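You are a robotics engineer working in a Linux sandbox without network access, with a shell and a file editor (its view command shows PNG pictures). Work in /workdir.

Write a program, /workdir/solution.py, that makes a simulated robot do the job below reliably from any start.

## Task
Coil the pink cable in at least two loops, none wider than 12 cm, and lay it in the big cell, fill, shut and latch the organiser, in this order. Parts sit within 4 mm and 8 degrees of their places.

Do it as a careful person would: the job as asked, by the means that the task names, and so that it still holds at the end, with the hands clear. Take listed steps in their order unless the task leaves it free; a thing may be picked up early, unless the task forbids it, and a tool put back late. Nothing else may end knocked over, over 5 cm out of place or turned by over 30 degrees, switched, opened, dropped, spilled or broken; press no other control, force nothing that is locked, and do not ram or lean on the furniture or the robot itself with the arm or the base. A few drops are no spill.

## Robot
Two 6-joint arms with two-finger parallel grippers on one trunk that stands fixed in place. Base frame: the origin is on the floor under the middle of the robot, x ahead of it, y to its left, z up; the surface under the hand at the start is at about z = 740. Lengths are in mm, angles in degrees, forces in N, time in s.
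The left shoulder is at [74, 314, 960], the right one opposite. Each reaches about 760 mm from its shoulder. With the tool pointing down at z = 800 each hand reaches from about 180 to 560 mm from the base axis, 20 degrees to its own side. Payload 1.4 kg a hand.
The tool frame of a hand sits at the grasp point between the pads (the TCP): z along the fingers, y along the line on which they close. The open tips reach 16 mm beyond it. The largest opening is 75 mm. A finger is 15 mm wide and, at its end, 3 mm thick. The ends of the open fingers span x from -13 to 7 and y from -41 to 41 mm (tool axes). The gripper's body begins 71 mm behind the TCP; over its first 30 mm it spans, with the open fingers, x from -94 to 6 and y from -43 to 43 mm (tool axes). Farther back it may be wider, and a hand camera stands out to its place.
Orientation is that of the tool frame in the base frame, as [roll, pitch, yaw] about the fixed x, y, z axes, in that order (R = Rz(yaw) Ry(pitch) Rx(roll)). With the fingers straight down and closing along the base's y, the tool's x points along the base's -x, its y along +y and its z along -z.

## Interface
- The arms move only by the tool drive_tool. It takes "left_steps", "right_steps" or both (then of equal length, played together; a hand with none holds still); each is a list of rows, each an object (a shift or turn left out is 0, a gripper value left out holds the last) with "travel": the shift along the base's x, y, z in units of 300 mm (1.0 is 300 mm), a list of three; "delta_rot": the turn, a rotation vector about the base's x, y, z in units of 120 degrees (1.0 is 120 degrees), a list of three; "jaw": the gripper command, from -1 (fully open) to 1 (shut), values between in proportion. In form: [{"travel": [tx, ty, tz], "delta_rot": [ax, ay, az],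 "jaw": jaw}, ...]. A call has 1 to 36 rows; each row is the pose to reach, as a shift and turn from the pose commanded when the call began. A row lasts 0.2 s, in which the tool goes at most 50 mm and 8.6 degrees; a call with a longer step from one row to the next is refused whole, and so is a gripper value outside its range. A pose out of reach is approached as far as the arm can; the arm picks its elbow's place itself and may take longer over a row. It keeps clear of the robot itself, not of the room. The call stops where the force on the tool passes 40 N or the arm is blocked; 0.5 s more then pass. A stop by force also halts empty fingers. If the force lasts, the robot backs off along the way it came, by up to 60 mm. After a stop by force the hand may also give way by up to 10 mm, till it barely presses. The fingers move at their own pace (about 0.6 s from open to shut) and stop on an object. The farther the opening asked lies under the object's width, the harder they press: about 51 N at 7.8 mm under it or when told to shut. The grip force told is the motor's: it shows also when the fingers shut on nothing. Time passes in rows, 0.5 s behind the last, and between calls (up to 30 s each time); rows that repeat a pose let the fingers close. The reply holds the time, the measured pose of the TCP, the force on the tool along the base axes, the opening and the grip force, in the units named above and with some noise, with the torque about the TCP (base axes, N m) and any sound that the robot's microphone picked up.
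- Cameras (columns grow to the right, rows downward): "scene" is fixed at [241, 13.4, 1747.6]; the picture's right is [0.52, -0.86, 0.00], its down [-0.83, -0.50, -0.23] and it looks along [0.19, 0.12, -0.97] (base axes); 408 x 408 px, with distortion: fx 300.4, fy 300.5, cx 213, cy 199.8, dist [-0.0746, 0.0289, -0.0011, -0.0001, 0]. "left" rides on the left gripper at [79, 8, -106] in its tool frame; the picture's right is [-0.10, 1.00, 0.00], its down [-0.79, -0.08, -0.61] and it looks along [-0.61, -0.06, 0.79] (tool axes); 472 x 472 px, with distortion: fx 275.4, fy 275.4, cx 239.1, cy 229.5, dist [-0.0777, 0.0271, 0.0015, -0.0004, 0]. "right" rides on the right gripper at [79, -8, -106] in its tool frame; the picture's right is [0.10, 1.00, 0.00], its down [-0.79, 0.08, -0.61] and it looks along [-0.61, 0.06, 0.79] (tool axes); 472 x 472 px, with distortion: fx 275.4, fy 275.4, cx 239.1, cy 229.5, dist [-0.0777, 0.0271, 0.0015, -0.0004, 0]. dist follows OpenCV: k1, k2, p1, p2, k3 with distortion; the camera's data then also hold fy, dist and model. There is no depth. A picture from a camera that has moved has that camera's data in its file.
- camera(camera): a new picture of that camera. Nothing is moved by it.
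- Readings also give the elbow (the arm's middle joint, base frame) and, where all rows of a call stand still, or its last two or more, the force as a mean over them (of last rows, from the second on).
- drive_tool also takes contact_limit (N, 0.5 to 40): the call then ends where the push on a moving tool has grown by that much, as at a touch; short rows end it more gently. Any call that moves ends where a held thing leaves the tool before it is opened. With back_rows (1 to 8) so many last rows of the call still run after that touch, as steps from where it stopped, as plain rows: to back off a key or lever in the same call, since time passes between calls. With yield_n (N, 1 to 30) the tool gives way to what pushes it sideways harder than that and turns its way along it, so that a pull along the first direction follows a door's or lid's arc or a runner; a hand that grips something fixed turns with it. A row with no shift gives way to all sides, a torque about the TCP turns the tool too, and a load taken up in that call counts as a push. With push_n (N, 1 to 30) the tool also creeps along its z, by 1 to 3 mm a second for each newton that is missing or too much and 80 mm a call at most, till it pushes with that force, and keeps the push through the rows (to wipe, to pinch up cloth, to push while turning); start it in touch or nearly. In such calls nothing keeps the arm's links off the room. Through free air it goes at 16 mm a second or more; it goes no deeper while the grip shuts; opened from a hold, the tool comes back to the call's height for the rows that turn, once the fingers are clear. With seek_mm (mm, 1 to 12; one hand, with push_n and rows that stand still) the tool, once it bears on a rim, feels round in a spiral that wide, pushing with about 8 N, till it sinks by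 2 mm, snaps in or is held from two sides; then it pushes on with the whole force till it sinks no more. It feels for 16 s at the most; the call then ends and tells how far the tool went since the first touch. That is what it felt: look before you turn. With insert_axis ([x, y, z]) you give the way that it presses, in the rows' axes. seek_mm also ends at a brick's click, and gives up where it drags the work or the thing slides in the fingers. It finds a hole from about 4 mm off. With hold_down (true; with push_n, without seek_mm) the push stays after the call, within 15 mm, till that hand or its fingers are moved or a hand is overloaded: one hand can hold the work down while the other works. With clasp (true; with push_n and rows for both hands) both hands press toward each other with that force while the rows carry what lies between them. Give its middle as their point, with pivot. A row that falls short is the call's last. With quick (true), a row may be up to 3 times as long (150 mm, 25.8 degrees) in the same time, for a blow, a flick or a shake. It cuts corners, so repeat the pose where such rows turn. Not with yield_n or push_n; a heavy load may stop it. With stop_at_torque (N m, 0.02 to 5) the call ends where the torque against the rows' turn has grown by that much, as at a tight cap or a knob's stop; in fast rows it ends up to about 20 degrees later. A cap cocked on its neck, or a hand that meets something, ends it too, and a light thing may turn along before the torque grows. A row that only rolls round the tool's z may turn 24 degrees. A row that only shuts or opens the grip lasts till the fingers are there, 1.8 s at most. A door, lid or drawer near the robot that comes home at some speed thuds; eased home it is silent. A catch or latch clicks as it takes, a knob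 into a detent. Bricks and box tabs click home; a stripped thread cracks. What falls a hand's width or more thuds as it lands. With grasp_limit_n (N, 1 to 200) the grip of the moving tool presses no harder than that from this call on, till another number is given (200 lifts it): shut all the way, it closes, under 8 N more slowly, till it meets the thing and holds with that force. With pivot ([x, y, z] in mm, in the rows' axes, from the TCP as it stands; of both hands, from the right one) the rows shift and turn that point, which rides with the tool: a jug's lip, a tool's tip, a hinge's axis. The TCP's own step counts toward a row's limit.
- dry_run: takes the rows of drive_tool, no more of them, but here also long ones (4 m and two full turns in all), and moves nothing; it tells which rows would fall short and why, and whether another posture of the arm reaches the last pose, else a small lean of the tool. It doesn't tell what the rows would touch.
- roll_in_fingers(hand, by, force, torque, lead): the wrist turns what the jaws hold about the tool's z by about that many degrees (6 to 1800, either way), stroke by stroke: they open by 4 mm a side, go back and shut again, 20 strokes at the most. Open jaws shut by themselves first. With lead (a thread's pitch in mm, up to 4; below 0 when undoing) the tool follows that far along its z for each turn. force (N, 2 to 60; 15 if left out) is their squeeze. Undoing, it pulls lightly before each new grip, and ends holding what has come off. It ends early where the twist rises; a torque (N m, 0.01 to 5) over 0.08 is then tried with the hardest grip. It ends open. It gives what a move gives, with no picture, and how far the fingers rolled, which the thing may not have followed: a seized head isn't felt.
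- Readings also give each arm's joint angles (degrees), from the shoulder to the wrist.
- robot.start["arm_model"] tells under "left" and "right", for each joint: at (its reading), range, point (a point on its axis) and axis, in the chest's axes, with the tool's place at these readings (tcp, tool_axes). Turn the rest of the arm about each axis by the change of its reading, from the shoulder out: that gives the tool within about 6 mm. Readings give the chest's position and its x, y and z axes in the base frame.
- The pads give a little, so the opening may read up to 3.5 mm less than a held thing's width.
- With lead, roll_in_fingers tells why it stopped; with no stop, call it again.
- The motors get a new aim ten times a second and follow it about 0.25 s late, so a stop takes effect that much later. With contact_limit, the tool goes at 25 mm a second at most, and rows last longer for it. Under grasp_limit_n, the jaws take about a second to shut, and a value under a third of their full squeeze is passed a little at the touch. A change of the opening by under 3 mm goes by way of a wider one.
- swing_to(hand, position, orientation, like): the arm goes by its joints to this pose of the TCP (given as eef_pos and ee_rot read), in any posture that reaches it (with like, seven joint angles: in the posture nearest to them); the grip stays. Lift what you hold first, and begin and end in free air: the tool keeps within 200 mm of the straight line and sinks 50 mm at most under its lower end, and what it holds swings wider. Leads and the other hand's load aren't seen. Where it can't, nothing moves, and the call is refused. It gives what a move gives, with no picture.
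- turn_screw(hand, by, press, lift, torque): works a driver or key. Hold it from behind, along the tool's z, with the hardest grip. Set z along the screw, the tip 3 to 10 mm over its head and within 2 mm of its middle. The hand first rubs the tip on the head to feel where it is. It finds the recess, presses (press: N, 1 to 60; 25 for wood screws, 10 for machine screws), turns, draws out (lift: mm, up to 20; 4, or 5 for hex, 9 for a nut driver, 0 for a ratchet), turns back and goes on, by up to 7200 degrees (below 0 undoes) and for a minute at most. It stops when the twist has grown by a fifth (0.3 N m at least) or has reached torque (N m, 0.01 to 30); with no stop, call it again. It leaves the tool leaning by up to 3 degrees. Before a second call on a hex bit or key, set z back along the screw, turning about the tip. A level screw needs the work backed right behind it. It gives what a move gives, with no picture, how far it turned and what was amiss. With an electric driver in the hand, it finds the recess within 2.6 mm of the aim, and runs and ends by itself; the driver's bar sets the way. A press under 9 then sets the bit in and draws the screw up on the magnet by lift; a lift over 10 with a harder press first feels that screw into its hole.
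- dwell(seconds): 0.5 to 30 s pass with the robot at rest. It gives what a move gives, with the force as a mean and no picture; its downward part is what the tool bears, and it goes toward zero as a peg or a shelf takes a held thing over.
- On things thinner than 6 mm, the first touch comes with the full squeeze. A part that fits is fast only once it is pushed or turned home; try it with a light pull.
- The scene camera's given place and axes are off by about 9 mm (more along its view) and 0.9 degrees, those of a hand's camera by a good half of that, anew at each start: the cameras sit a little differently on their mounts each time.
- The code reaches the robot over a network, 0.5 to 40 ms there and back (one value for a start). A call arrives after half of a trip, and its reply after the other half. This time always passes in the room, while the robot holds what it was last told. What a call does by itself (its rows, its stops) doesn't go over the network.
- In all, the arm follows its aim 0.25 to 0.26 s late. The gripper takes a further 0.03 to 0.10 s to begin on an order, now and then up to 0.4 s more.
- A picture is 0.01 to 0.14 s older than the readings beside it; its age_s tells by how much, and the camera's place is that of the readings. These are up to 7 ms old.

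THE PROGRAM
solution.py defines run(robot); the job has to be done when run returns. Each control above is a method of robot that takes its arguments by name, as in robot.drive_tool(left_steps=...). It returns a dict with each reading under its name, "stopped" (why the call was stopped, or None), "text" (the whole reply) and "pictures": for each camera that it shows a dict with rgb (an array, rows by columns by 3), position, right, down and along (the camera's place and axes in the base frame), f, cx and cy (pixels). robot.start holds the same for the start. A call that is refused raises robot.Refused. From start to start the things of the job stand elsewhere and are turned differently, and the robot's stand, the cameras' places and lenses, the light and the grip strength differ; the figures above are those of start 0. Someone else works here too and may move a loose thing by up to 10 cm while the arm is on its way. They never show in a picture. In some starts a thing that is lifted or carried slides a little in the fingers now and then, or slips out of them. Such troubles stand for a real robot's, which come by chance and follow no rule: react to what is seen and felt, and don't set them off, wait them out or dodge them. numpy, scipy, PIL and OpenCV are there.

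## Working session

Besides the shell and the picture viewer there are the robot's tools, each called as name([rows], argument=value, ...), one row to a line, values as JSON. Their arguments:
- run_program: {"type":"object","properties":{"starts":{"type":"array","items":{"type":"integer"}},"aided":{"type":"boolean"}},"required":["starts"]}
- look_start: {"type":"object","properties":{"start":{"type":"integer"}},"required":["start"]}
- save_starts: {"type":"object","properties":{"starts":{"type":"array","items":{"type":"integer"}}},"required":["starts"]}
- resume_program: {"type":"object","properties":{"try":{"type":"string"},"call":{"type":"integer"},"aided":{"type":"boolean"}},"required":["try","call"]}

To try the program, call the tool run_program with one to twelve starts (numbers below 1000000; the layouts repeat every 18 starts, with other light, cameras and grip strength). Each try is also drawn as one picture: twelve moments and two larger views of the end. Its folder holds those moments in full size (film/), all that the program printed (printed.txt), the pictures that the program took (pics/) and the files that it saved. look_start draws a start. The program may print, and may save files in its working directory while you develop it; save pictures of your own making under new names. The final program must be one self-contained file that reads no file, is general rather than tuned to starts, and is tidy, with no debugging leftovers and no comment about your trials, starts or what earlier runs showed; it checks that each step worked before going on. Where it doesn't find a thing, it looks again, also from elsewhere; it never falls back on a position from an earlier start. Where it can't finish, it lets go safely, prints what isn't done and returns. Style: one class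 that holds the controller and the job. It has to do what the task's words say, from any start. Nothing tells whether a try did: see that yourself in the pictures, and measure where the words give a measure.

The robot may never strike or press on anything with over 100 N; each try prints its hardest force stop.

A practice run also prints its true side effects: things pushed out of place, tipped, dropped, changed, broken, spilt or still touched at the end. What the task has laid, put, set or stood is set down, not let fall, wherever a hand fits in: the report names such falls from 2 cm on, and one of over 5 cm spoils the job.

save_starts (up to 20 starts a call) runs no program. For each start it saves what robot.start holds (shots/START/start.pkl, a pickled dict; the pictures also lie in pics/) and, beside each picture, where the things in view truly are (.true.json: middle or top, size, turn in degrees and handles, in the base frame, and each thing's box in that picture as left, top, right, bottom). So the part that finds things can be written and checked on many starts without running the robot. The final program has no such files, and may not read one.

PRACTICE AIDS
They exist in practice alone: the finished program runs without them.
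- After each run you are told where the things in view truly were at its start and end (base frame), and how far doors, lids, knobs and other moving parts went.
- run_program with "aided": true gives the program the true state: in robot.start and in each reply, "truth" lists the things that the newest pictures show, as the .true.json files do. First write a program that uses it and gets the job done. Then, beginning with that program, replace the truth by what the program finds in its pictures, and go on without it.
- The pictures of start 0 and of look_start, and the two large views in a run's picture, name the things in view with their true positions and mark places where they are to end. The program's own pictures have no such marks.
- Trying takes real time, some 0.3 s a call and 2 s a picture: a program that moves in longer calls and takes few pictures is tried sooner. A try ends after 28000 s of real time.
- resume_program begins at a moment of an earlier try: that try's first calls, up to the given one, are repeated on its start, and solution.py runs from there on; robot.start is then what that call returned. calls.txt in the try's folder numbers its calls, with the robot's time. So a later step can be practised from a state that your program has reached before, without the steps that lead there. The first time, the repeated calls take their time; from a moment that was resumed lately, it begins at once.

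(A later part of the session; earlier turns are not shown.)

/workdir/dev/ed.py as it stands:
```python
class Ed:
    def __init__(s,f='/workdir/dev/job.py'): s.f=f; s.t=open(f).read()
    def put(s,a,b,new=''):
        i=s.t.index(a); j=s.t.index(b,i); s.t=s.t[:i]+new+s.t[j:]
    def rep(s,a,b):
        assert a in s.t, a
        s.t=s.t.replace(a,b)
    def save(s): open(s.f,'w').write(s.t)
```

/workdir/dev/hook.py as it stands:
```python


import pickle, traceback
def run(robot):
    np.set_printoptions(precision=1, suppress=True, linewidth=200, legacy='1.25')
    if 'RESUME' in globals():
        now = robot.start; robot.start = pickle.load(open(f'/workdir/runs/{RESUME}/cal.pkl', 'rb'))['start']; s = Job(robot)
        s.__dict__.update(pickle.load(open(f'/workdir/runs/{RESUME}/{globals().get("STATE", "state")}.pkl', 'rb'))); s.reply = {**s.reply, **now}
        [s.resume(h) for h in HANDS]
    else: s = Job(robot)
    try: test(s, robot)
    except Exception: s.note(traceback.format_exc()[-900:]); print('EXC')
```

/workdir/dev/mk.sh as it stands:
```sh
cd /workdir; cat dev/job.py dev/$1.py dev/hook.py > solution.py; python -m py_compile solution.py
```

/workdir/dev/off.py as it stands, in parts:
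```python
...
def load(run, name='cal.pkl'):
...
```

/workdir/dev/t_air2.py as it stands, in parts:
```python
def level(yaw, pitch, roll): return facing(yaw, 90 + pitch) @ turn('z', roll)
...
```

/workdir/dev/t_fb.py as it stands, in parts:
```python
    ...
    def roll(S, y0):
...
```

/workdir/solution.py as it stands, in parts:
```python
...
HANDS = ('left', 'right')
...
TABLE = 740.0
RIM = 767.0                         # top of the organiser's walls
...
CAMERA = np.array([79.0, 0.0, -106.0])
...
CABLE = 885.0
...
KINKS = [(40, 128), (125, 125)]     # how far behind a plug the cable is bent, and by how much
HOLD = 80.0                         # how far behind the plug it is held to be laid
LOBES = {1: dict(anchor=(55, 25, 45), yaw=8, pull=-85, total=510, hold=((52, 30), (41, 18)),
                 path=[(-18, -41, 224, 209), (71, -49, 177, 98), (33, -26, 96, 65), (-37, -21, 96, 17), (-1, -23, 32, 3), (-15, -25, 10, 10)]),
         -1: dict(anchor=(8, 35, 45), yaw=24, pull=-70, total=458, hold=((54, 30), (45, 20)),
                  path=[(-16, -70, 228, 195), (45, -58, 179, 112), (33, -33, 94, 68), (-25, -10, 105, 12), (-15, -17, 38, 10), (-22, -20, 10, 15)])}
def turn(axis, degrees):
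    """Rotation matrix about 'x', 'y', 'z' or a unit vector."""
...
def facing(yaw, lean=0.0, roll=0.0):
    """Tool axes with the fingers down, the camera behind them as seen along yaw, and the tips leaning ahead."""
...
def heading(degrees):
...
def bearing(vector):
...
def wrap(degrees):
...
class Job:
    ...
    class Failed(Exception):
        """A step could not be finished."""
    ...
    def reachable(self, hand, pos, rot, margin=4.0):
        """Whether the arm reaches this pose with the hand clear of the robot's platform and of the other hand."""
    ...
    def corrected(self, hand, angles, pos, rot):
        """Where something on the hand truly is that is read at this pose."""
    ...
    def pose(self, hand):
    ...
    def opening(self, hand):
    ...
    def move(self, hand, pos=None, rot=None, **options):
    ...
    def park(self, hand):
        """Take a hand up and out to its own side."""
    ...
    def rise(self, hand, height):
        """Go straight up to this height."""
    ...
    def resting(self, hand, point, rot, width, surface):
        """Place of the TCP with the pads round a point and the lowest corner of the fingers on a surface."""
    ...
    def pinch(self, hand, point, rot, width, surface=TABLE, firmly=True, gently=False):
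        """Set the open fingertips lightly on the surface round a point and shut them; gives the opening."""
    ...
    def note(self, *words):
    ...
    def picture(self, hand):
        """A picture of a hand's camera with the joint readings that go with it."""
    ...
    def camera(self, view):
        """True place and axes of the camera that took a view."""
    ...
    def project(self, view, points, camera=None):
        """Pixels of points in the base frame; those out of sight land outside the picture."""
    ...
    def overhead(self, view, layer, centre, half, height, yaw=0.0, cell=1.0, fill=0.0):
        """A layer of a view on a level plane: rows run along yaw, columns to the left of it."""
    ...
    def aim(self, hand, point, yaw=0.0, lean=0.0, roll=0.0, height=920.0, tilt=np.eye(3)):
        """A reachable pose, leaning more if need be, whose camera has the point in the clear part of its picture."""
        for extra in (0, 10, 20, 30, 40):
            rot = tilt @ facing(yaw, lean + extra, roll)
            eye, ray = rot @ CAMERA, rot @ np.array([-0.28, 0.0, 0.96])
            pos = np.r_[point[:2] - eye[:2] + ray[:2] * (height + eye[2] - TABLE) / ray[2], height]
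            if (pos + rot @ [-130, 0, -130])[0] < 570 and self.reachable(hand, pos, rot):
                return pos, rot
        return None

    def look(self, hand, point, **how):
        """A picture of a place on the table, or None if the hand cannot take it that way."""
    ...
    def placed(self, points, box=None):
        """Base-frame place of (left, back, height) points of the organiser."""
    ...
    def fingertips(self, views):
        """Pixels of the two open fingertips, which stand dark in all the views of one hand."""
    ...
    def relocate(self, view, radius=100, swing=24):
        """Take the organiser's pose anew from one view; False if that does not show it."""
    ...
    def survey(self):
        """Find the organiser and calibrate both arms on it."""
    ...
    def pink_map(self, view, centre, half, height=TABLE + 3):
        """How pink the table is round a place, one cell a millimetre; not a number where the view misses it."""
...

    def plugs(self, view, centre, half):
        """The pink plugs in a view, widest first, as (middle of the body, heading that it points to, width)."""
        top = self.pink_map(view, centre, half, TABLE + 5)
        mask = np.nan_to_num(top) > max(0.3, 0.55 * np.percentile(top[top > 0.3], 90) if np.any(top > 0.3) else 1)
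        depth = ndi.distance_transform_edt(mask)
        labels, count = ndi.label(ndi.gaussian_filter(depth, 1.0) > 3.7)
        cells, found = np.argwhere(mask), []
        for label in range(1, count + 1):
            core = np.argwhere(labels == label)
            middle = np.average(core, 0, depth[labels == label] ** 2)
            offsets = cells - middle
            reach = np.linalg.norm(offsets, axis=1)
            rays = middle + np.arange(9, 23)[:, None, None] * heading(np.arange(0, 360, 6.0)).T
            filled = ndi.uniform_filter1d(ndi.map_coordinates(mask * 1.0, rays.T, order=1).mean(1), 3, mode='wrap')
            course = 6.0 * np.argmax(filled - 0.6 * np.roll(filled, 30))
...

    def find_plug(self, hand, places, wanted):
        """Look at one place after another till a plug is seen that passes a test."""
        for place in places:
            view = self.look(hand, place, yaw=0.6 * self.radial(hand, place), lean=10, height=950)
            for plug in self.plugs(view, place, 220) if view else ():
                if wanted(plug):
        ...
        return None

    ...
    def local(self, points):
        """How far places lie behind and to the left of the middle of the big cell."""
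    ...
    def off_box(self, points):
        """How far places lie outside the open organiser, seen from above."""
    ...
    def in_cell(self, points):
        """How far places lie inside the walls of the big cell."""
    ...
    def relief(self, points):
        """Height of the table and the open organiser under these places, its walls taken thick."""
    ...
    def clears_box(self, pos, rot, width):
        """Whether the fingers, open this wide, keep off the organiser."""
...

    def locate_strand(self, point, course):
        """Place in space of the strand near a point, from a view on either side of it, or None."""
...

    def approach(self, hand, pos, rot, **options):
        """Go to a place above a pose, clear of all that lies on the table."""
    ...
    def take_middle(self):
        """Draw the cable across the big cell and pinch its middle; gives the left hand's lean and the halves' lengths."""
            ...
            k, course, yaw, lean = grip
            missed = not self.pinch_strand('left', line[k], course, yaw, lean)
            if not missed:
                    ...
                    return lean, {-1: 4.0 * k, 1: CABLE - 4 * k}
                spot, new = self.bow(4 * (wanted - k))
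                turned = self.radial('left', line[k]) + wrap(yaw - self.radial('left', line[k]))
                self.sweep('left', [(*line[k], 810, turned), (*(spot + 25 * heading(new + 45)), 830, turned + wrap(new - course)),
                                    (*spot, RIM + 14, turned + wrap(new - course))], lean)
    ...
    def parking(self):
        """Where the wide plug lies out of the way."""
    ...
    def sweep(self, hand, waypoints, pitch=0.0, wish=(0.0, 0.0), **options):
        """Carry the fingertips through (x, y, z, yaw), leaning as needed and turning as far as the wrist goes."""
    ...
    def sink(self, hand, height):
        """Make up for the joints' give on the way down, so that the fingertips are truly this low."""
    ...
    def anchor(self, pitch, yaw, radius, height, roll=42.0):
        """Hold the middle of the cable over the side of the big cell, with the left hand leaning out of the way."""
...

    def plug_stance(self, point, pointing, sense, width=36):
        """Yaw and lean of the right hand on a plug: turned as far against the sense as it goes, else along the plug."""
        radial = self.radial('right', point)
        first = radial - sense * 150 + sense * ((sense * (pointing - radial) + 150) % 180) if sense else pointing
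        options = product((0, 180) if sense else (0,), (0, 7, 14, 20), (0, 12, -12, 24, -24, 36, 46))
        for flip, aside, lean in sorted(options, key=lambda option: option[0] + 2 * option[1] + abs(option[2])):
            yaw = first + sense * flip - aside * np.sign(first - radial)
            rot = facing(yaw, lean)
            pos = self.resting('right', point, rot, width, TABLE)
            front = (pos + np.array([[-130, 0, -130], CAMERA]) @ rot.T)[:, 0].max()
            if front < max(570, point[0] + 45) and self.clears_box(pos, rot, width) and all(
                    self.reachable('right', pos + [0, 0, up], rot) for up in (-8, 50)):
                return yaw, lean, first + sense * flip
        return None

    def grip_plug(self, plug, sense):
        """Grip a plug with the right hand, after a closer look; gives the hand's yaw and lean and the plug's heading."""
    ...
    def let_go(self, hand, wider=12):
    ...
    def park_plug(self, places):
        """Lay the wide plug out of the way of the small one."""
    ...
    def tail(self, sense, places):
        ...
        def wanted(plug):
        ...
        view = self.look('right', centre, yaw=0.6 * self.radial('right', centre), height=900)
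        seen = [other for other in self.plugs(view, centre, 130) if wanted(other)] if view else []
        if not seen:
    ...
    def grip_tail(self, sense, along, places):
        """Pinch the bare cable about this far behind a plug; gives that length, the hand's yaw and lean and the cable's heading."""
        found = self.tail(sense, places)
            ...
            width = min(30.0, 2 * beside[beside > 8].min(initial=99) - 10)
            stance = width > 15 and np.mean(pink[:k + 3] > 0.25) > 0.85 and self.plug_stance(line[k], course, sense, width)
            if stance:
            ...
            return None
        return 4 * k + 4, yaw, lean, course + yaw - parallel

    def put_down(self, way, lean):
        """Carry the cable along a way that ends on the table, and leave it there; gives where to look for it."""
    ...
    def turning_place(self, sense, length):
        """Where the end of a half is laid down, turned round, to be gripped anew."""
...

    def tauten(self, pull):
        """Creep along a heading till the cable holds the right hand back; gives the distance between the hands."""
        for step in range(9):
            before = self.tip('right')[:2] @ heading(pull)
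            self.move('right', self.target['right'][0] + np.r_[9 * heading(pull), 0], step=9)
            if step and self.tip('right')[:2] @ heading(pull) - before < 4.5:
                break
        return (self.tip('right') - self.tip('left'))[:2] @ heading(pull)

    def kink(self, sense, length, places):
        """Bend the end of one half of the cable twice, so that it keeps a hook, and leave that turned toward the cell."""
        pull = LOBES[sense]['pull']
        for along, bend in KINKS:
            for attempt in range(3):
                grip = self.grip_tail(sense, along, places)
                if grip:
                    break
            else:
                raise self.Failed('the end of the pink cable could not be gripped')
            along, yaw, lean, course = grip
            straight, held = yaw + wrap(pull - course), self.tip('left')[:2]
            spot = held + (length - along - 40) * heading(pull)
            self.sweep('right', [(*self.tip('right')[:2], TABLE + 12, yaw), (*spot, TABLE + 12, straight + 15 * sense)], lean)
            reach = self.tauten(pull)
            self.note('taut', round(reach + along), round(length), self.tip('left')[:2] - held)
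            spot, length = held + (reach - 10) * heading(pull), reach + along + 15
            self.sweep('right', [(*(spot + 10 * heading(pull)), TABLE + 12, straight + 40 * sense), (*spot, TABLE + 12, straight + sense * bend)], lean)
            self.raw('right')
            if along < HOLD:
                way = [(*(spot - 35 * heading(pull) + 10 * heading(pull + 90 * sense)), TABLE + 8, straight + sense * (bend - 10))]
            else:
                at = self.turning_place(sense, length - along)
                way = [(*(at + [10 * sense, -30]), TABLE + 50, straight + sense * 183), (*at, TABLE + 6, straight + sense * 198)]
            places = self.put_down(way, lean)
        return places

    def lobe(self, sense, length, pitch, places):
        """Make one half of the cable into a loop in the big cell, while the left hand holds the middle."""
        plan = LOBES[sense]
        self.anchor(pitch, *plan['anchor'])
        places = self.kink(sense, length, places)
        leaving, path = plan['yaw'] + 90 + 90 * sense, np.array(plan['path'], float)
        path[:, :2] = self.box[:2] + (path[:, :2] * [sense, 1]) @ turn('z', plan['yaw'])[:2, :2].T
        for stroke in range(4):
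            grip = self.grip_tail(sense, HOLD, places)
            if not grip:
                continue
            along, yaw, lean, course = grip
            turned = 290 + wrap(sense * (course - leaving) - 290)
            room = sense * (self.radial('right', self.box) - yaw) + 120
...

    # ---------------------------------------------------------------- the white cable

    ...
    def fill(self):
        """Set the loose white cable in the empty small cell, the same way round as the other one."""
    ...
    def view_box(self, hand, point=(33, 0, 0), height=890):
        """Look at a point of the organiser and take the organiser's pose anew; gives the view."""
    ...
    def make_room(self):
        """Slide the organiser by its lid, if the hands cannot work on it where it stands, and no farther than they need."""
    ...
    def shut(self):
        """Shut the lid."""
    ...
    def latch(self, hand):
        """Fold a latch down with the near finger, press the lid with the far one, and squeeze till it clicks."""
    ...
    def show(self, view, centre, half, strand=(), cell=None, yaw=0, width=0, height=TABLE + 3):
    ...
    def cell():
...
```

View /workdir/v/a.png

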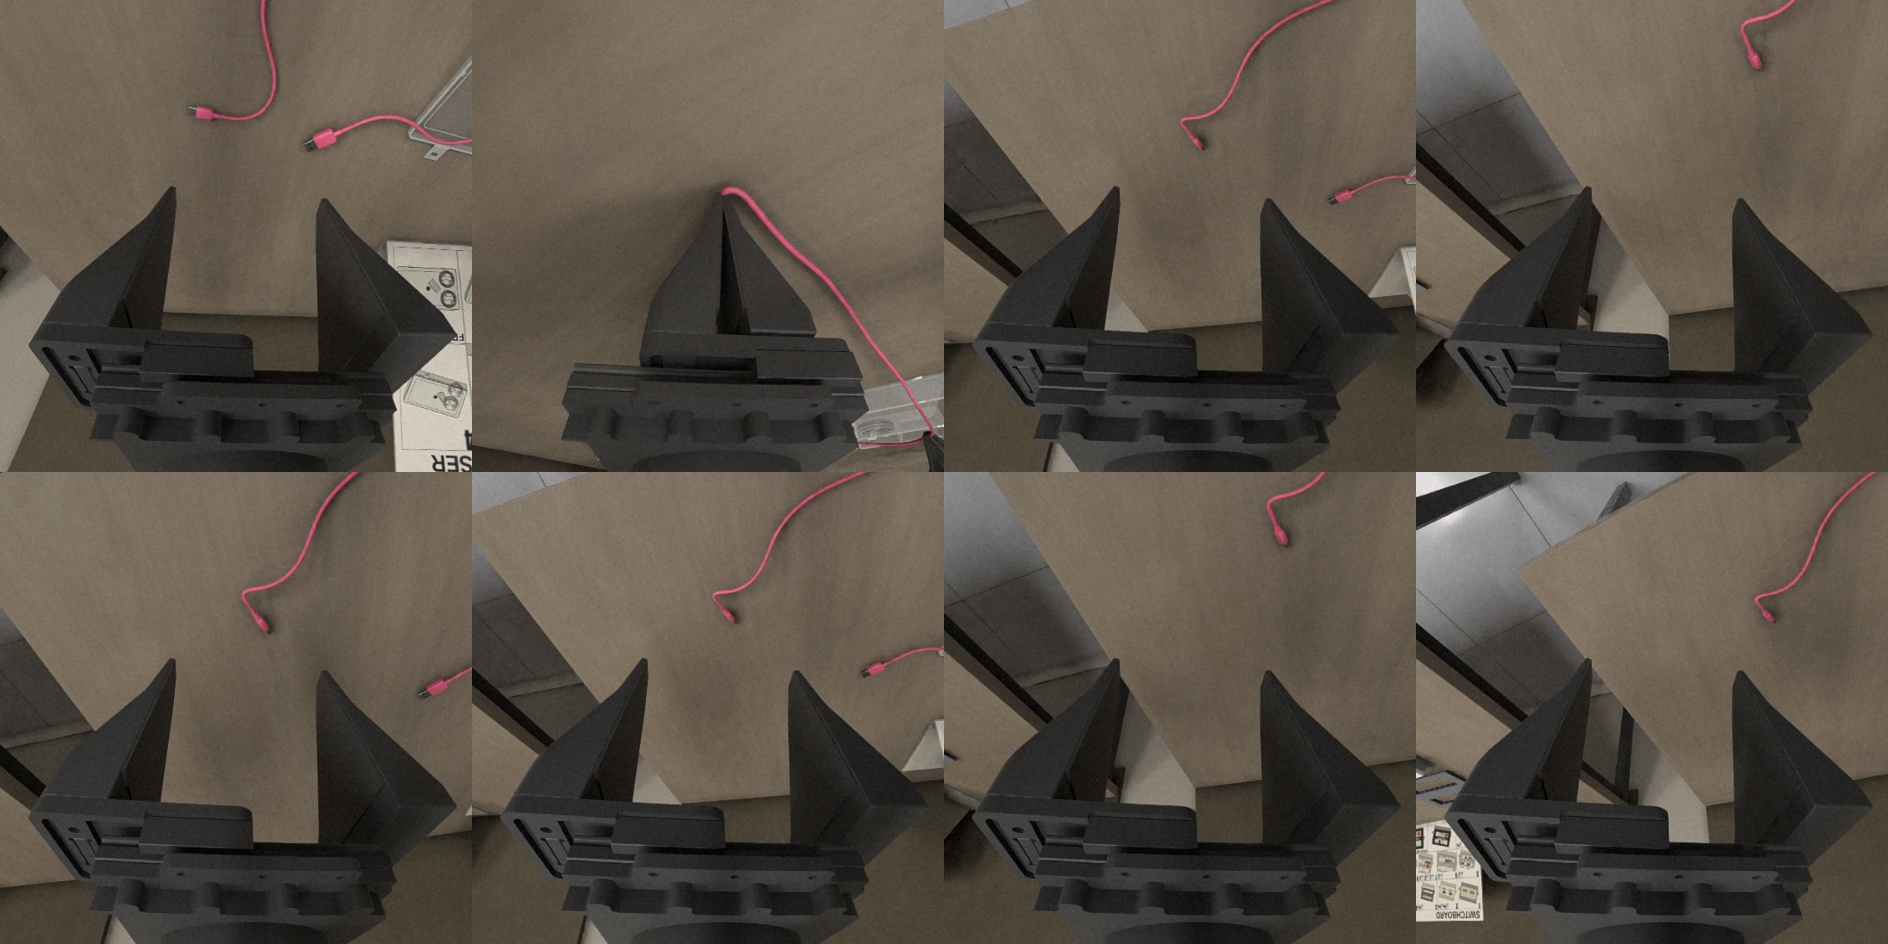

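```bash
cd /workdir && cat > v/e1.py <<'P'
import sys; sys.path.insert(0,'dev')
from ed import Ed
e=Ed()
e.put('    def plugs(self','    def find_plug','''    def plugs(self, view, centre, half, height=TABLE + 5, thinnest=3.7):
        """The pink plugs in a view, widest first, as (middle of the body, heading that it points to, width)."""
        top = self.pink_map(view, centre, half, height)
        mask = np.nan_to_num(top) > max(0.3, 0.55 * np.percentile(top[top > 0.3], 90) if np.any(top > 0.3) else 1)
        depth = ndi.distance_transform_edt(mask)
        labels, count = ndi.label(ndi.gaussian_filter(depth, 1.0) > thinnest)
        cells, found = np.argwhere(mask), []
        for label in range(1, count + 1):
            middle = np.average(np.argwhere(labels == label), 0, depth[labels == label] ** 2)
            offsets = cells - middle
            reach = np.linalg.norm(offsets, axis=1)
            rays = middle + np.arange(9, 23)[:, None, None] * heading(np.arange(0, 360, 6.0)).T
            filled = ndi.uniform_filter1d(ndi.map_coordinates(mask * 1.0, rays.T, order=1).mean(1), 3, mode='wrap')
            course = 6.0 * np.argmax(filled - 0.6 * np.roll(filled, 30))
            ring = (reach > 15) & (reach < 21)
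            neck = offsets[ring & (offsets @ heading(course) > 0.87 * reach)]
            width = 2 * depth[labels == label].max() - 1
            unseen = np.isnan(top[tuple(slice(max(int(c) - 18, 0), int(c) + 19) for c in middle)]).any()
            if len(neck) > 3 and not unseen and width < 24 and (width > 8.5 or ring.sum() < 1.3 * len(neck)):
                found.append((np.asarray(centre)[:2] + middle - half, bearing(-neck.mean(0)), width))
        return sorted(found, key=lambda plug: -plug[2])

    def wanted_plugs(self, view, centre, half, wanted):
        """The plugs in a view that pass a test; if there is none, those that lie on their edge and look thin."""
        for thinnest in (3.7, 2.6) if view else ():
            found = [plug for plug in self.plugs(view, centre, half, thinnest=thinnest) if wanted(plug)]
            if found:
                return found
        return []

''')
e.put('''            for plug in self.plugs(view, place, 220) if view else ():''','''        return None

    def cable_map''','''            for plug in self.wanted_plugs(view, place, 220, wanted):
                return plug
''')
e.rep("seen = [other for other in self.plugs(view, centre, 130) if wanted(other)] if view else []","seen = self.wanted_plugs(view, centre, 130, wanted)")
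e.put('    def locate_strand','    def approach','''    def locate_strand(self, point, course, hands, thick):
        """Place in space of the strand or plug near a point, from a view on either side of it, or None."""
        for hand, aside, side in product(hands, (0, 35, -35, -70), (0, 12, -12)):
            hows = [dict(yaw=self.radial(hand, point) + aside, height=885, tilt=turn(np.r_[heading(course), 0], side + tilt))
                    for tilt in (-15, 15)]
            if all(self.aim(hand, point, **how) for how in hows):
                break
        views = [self.look(hand, point, **how) for how in hows]
        if hand != hands[0]:
            self.park(hand)
        if None in views:
            return None
        best = (0.0, None)
        for height, swing in product(np.arange(TABLE + 3, 815, 2.5), np.arange(-20, 21, 4.0)):
            first, second = (self.overhead(view, view['pink'], point, (14 - thick // 3, 22), height, course + swing).clip(0, 0.8)
                             for view in views)
            match = ndi.uniform_filter1d(np.minimum(first, second).mean(0), thick | 1) - 0.003 * np.abs(np.arange(-22, 23))
            if match.max() > best[0]:
                best = match.max(), np.r_[point + (match.argmax() - 22) * heading(course + swing + 90), height]
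        self.note('strand', hand, point, round(course), round(best[0], 2), best[1])
        return best[1] if best[0] > 0.25 else None

    def strand_pose(self, hand, point, rot, width):
        """The lowest place of a hand whose open fingers stand round a point of the cable and clear of the organiser, or None."""
        for depth in (8, 5, 2):
            pos = self.resting(hand, point, rot, width, max(point[2] - depth, self.relief(point)))
            if self.clears_box(pos - [0, 0, self.level[hand]], rot, width):
                return pos
        return None

    def pinch_strand(self, hand, point, rot, thick=3):
        """Pinch the cable at a point in space, on the table or off it; False if there is no room or more is caught."""
        width, floor = 24 + thick, float(self.relief(point))
        pos = self.strand_pose(hand, point, rot, width)
        if pos is None or not self.approach(hand, pos, rot, jaw=width):
            return self.note('no room', point) or False
        if point[2] < floor + 9:
            self.pinch(hand, point, rot, width, floor, firmly=floor < RIM)
        else:
            self.move(hand, pos + [0, 0, 25], rot, step=25)
            lag = np.clip(self.pose(hand)[0] - self.target[hand][0], -8, 8)
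            self.move(hand, pos - lag, step=15, hold=1)
            self.move(hand, jaw=0, hold=3)
        if self.opening(hand) > thick + 3:
            self.note('caught', self.opening(hand))
            self.let_go(hand)
            return False
        return True

    def holds(self, hand):
        """Whether the pink cable is seen to leave a hand's shut fingertips."""
        view = self.picture(hand)
        pos, rot = self.pose(hand)
        x, y = np.round(self.project(view, pos + rot @ [10, 0, 13])).astype(int)
        self.note('holds', hand, np.sum(view['pink'][y - 12:y + 13, x - 12:x + 13] > 0.25), self.opening(hand))
        return np.sum(view['pink'][y - 12:y + 13, x - 12:x + 13] > 0.25) > 45 or 0.6 < self.opening(hand) < 6

''')
e.put("            missed = not self.pinch_strand('left'","                spot, new =","""            point = np.r_[line[k], TABLE + 2] if self.off_box(line[k]) > 110 else self.locate_strand(line[k], course, HANDS, 3)
            missed = point is None or not self.pinch_strand('left', point, facing(yaw, lean))
            if not missed:
                self.rise('left', 820)
                missed = not self.holds('left')
                if missed:
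                    self.let_go('left')
            if not missed:
                if final:
                    return lean, {-1: 4.0 * k, 1: CABLE - 30 - 4 * k}
""")
e.rep("(*line[k], 810, turned), (*(spot + 25","(*line[k], 815, turned), (*(spot + 25")
e.put('    def plug_stance','    def grip_plug','''    def plug_stance(self, point, pointing, sense, width=36):
        """Yaw and lean of the right hand on a plug: turned as far against the sense as it goes, else along the plug."""
        radial, point = self.radial('right', point), np.r_[point, TABLE][:3]
        first = radial - sense * 150 + sense * ((sense * (pointing - radial) + 150) % 180) if sense else pointing
        options = product((0, 180) if sense else (0,), (0, 7, 14, 20), (0, 12, -12, 24, -24, 36, 46))
        for flip, aside, lean in sorted(options, key=lambda option: option[0] + 2 * option[1] + abs(option[2])):
            yaw = first + sense * flip - aside * np.sign(first - radial)
            rot = facing(yaw, lean)
            pos = self.strand_pose('right', point, rot, width)
            if (pos is not None and (pos + np.array([[-130, 0, -130], CAMERA]) @ rot.T)[:, 0].max() < max(570, point[0] + 45)
                    and all(self.reachable('right', pos + [0, 0, up], rot) for up in (-8, 50))):
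                return yaw, lean, first + sense * flip
        return None

''')
e.rep("stance = width > 15 and np.mean","stance = width > 15 and self.off_box(line[k]) > 12 and np.mean")
e.rep("gives that length, the hand's yaw and lean and the cable's heading.","gives the stretch ahead, the hand's yaw and lean and the cable's heading.")
e.rep("        return 4 * k + 4, yaw, lean, course + yaw - parallel","""        end = line[0] + (31 - 4 * sense) * heading(bearing(line[0] - line[2]))
        return np.vstack([end, line[:k]]) - line[k], yaw, lean, course + yaw - parallel""")
e.put("    def kink(self","    # ---------------------------------------------------------------- the white cable",'''    def kink(self, sense, length, places):
        """Bend the end of one half of the cable, so that it keeps a hook, and leave that turned toward the cell."""
        pull = LOBES[sense]['pull']
        for kink in KINKS:
            for attempt in range(4):
                grip = self.grip_tail(sense, kink[0], places)
                if not grip:
                    continue
                (ahead, yaw, lean, course), held = grip, self.tip('left')[:2]
                straight, along = yaw + wrap(pull - course), 4 * len(ahead)
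                spot = held + (length - along - 25) * heading(pull)
                self.sweep('right', [(*self.tip('right')[:2], TABLE + 12, yaw), (*spot, TABLE + 12, straight + 15 * sense)], lean)
                reach = self.tauten(pull)
                self.note('taut', reach and round(reach + along), round(length))
                if reach:
                    break
                places = self.put_down([(*spot, TABLE + 8, straight)], lean) + places
                self.check_anchor()
            else:
                raise self.Failed('the end of the pink cable could not be gripped')
            spot, length, bent = held + (reach - 10) * heading(pull), reach + along - 5, straight + sense * kink[1]
            self.sweep('right', [(*(spot + 10 * heading(pull)), TABLE + 12, straight + 40 * sense), (*spot, TABLE + 12, bent)], lean)
            if kink != KINKS[-1]:
                way = [(*(spot - 35 * heading(pull) + 10 * heading(pull + 90 * sense)), TABLE + 8, bent - 10 * sense)]
            else:
                at = self.turning_place(sense, length + 20 - along)
                way = [(*(at + [10 * sense, -30]), TABLE + 50, straight + sense * (TURNED[0] - 15)), (*at, TABLE + 6, straight + sense * TURNED[0])]
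            places = self.put_down(way, lean)
        return places

    def check_anchor(self):
        if not self.holds('left'):
            raise self.Failed('the pink cable slipped from the left hand')

    def hook_shift(self, point, hook):
        """The least shift of a place for the right hand with which the hook that it holds lies inside the big cell."""
        shifts = np.array(list(product(range(-40, 41, 4), repeat=2)), float)
        spots = point + shifts
        tight = (np.maximum(7 - self.in_cell(spots[:, None] + hook).min(1), 0) + 2 * np.maximum(21 - self.in_cell(spots), 0)
                 + 2 * np.maximum(58 - np.linalg.norm(spots - self.tip('left')[:2], axis=1), 0))
        best = np.argmin(np.linalg.norm(shifts, axis=1) + 4 * tight)
        self.note('hook', np.round(self.local(point)), np.round(self.local(point + hook[0])), shifts[best], round(tight[best]))
        return shifts[best]

    def lobe(self, sense, length, pitch, places):
        """Make one half of the cable into a loop in the big cell, while the left hand holds the middle."""
        plan = LOBES[sense]
        self.anchor(pitch, *plan['anchor'])
        places = self.kink(sense, length, places)
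        self.view_cell()
        leaving, path = plan['yaw'] + 90 + 90 * sense, np.array(plan['path'], float)
        path[:, :2] = self.box[:2] + (path[:, :2] * [sense, 1]) @ turn('z', plan['yaw'])[:2, :2].T
        for stroke in range(5):
            grip = self.grip_tail(sense, HOLD[0], places)
            if not grip:
                continue
            ahead, yaw, lean, course = grip
            turned = 320 + wrap(sense * (course - leaving) - 320)
            room = sense * (self.radial('right', self.box) - yaw) + 120
            self.note('stroke', sense, 'turned', round(turned), 'can', round(turned + room))
            start = (*self.tip('right')[:2], TABLE + 50, yaw)
            if turned + room < plan['total'] - 45:
                at = self.turning_place(sense, length - 4 * len(ahead) - 30)
                goal = yaw + sense * (350 - turned)
                places = self.put_down([start, (*(at + [10 * sense, -30]), TABLE + 50, goal), (*at, TABLE + 6, goal)], lean)
                continue
            way = np.array([(x, y, TABLE + z, yaw + sense * max(0, plan['total'] - short - turned)) for x, y, z, short in path])
            self.sweep('right', [start, way[0]], lean, (0, -15))
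            if not self.holds('right'):
                self.let_go('right')
                continue
            self.anchor(pitch, plan['yaw'], *plan['hold'][0])
            swing = sense * min(sense * (way[-1, 3] - yaw), room + 6)
            way[-3:, :2] += np.outer((0.5, 1, 1), self.hook_shift(way[-1, :2], ahead @ turn('z', swing)[:2, :2].T))
            self.sweep('right', way, lean, (0, -15))
            self.anchor(pitch, plan['yaw'], *plan['hold'][1])
            self.sink('right', TABLE + 10)
            self.note('laid', round(turned + sense * (self.yaw - yaw)))
            self.let_go('right')
            return
        raise self.Failed('the pink cable could not be laid in a loop')

    def view_cell(self):
        """Look down on the big cell with the right hand, as straight as it can, and take the organiser's pose anew."""
        goals = [self.aim('right', self.box[:2], yaw=self.box[2] + aside, lean=lean, height=height)
                 for aside, lean, height in product((0, 25, -25, -50), (-14, -8), (920, 895))]
        goals = sorted(filter(None, goals), key=lambda goal: np.linalg.norm((goal[0] + goal[1] @ CAMERA - self.box)[:2]) // 25)
        for goal in goals[:5:2]:
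            self.move('right', *goal, jaw=75, hold=1)
            view = self.picture('right')
            if self.relocate(view):
                return view
        raise self.Failed('the organiser was not found again')

    def spill(self, view, only_plugs):
        """Place, heading and thickness of a piece of the pink cable that lies on or over the big cell's walls, or None."""
        def inside(places):
            return np.maximum(self.in_cell(places), self.in_cell(eye[:2] + (places - eye[:2]) * (eye[2] - TABLE - 4) / (eye[2] - RIM)))
        eye, height = self.camera(view)[0], RIM + 3 + self.lift
        self.show(view, self.box[:2], 110, height=height)
        for point, pointing, width in self.plugs(view, self.box[:2], 140, height):
            tip = point + np.arange(-9, 1.3 * width + 1)[:, None] * heading(pointing)
            self.note('plug', np.round(self.local(point)), round(pointing), round(width), round(inside(tip).min(), 1))
            if inside(tip).min() < 0.5 and (not only_plugs or self.in_cell(point) > -50 and width < 14):
                return point, pointing, int(width)
        cells = np.argwhere(ndi.binary_opening(np.nan_to_num(self.pink_map(view, self.box[:2], 140, height)) > 0.3)) + self.box[:2] - 140
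        if only_plugs or np.sum(inside(cells) < -1.5) < 15:
            return None
        near = cells[np.linalg.norm(cells - cells[inside(cells).argmin()], axis=1) < 18]
        axis = np.linalg.svd(near - near.mean(0), full_matrices=False)[2][0]
        return near.mean(0), bearing(axis * np.sign(axis @ (near.mean(0) - self.box[:2]))), 7

    def tuck(self, only_plugs=False):
        """Put back what sticks out of the big cell, a plug with a turn along its loop; True once nothing does."""
        for attempt in range(3 if only_plugs else 7):
            spill = self.spill(self.view_cell(), only_plugs)
            if spill is None:
                return True
            point, pointing, thick = spill
            point, sense = self.locate_strand(point, pointing, ['right'], thick), 1 if thick < 14 else -1
            stance = point is not None and self.plug_stance(point, pointing, sense, 24 + thick)
            self.note('tuck', spill, point, stance)
            if not stance or not self.pinch_strand('right', point, facing(*stance[:2]), thick + 4):
                continue
            yaw, lean, _ = stance
            side, plug = bearing(point[:2] - self.box[:2]), self.opening('right') > 5
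            swing = sense * np.clip(60 + wrap(sense * (side - pointing) + 65), 0, 140) if plug else 0.0
            spot = self.box[:2] + 30 * heading(side + 20 * sense * plug)
            self.note('swing', self.opening('right'), round(swing))
            self.sweep('right', [(*point[:2], max(point[2], RIM) + 10, yaw), (*spot, RIM + 12, yaw + 1.15 * swing),
                                 (*spot, TABLE + 12, yaw + swing)], lean, step=20)
            self.sink('right', TABLE + 11)
            self.let_go('right', 10)
        return False

    def coil(self):
        """Hold the middle of the pink cable over the big cell and lay each half round in it."""
        pitch, lengths = self.take_middle()
        self.anchor(pitch, *LOBES[1]['anchor'])
        self.park_plug([self.box[:2] + place for place in ([130, -220], [150, -130], [150, -400], [0, -330])])
        self.keep(pitch, lengths)
        places = [self.box[:2] + place for place in ([100, -250], [0, -330], [150, -130], [150, -400])]
        self.lobe(1, lengths[1], pitch, places)
        self.tuck(only_plugs=True)
        self.lobe(-1, lengths[-1], pitch, [self.parking()] + places)
        self.park('right')
        self.anchor(pitch, 24, 44, 30, 12)
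        self.anchor(pitch, 24, 46, 12, 12)
        self.let_go('left')
        self.park('left')
        if not self.tuck():
            raise self.Failed('the pink cable sticks out of the big cell')

    def keep(self, pitch, lengths):
        pickle.dump(dict(error=self.error, box=self.box, level=self.level, pitch=pitch, lengths=lengths), open('state.pkl', 'wb'))
        self.note('anchored', lengths)

''')
e.put('    def tauten','    def kink','''    def tauten(self, pull):
        """Creep along a heading till the cable holds the right hand back; gives the distance between the hands, or None."""
        for step in range(12):
            before = self.tip('right')[:2] @ heading(pull)
            self.move('right', self.target['right'][0] + np.r_[9 * heading(pull), 0], step=9)
            if step and self.tip('right')[:2] @ heading(pull) - before < 4.5:
                return (self.tip('right') - self.tip('left'))[:2] @ heading(pull)
        return None

''')
e.rep("HOLD = 80.0      ","TURNED = [198]\nHOLD = [80.0]      ")
e.save()
P
python v/e1.py && cat > dev/t_f.py <<'P'

def test(s, robot):
    s.views = []
    import os
    KINKS[:], HOLD[0], TURNED[0] = [([(40, 138), (125, 112)], 80, 198), ([(34, 134), (80, 132), (135, 112)], 57, 170), ([(44, 138), (100, 132), (165, 112)], 72, 165)][int(os.getcwd().split('start')[-1]) // 18 % 3]
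    views = s.survey()
    pickle.dump(dict(views=views, error=s.error, box=s.box, start={k: v for k, v in robot.start.items() if k != 'pictures'}), open('cal.pkl', 'wb'))
    s.make_room()
    s.coil()
    s.note('COILED')
    pickle.dump(dict(error=s.error, box=s.box, level=s.level), open('coiled.pkl', 'wb'))
    s.fill(); s.shut()
    s.latch('left'); s.latch('right')
    s.park('right'); s.show(s.view_box('left'), s.placed([33, 0, 0])[:2], 130, height=770); s.park('left'); s.note('DONE')
P
sh dev/mk.sh t_f && cat >> dev/off.py <<'P'
def fileview(f,h='right'):
    shot=json.load(open(f[:-4]+'.json')); rgb=cv2.imread(f)[...,::-1].astype(np.float32)
    return dict(hand=h,rgb=rgb,dist=np.array(shot['dist'],float),focal=np.array([shot['f'],shot['fy']]),middle=np.array([shot['cx'],shot['cy']]),pos=np.array(shot['position'],float),rot=np.array([shot['right'],shot['down'],shot['along']],float).T,pink=3 * (rgb @ np.float32([1, -1.5, 0.5])) / (rgb.sum(2) + 30),bright=np.log(cv2.GaussianBlur(0.6 * rgb[..., 2] + 0.4 * rgb[..., 1], (0, 0), 0.7) + 25))
P
python - <<'P'
import sys; sys.path.insert(0,'dev')
from off import *
s,d=load('066_start24'); s.camera=lambda v:(v['pos'],v['rot'])
for f in sorted(glob.glob('runs/066_start24/pics/*right*.png'))[-12:]:
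    v=fileview(f); a=v['rot'][:,2]; c=v['pos'][:2]+a[:2]*100
    print(f[-14:],[[ (np.round(p[0]),round(p[1]),round(p[2],1)) for p in s.plugs(v,c,220,thinnest=t)] for t in (3.7,2.6)])
s,d=load('066_start24')
v=fileview('runs/066_start24/pics/152_right.png'); w=d['views'][-1]; print(w['hand'])
pos,rot=s.corrected('right',w['angles'],*w['tool']); x,y=np.round(s.project(w,pos+rot@[10,0,13])).astype(int); print(x,y,np.sum(v['pink'][y-12:y+13,x-12:x+13]>.25))
P
python -m pyflakes solution.py 2>/dev/null | head
```

```text
/138_right.png [[(array([ 517., -278.]), -58, 18.7), (array([ 494., -397.]), -100, 12.4)], [(array([ 516., -278.]), -58, 18.7), (array([ 494., -396.]), -99, 12.4)]]
/152_right.png [[], []]
/159_right.png [[(array([ 496., -266.]), -66, 10.3), (array([ 384., -484.]), 24, 9.0)], [(array([ 492., -257.]), -71, 10.3), (array([ 384., -484.]), 23, 9.0)]]
/161_right.png [[(array([ 381., -484.]), 17, 9.0)], [(array([ 381., -484.]), 17, 9.0)]]
/163_right.png [[(array([ 506., -291.]), -59, 20.5)], [(array([ 506., -291.]), -59, 20.5), (array([ 381., -477.]), 22, 7.5)]]
/165_right.png [[(array([ 494., -260.]), -71, 10.3), (array([ 384., -483.]), 24, 7.9)], [(array([ 385., -483.]), 24, 7.9)]]
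/167_right.png [[(array([ 381., -483.]), 17, 9.0)], [(array([ 382., -483.]), 17, 9.0)]]
/169_right.png [[(array([ 378., -488.]), 21, 9.0)], [(array([ 377., -488.]), 21, 9.0)]]
/171_right.png [[(array([ 517., -286.]), -58, 19.6)], [(array([ 517., -286.]), -58, 19.6), (array([ 385., -475.]), 23, 7.2)]]
/174_right.png [[(array([ 493., -258.]), -63, 10.7), (array([ 387., -482.]), 24, 7.9)], [(array([ 385., -483.]), 24, 7.9)]]
/176_right.png [[(array([ 382., -483.]), 17, 9.0)], [(array([ 382., -483.]), 17, 9.0)]]
/178_right.png [[(array([ 506., -292.]), -59, 20.5), (array([ 381., -477.]), 22, 7.9)], [(array([ 506., -292.]), -59, 20.5), (array([ 381., -477.]), 22, 7.9)]]
right
248 189 125
```

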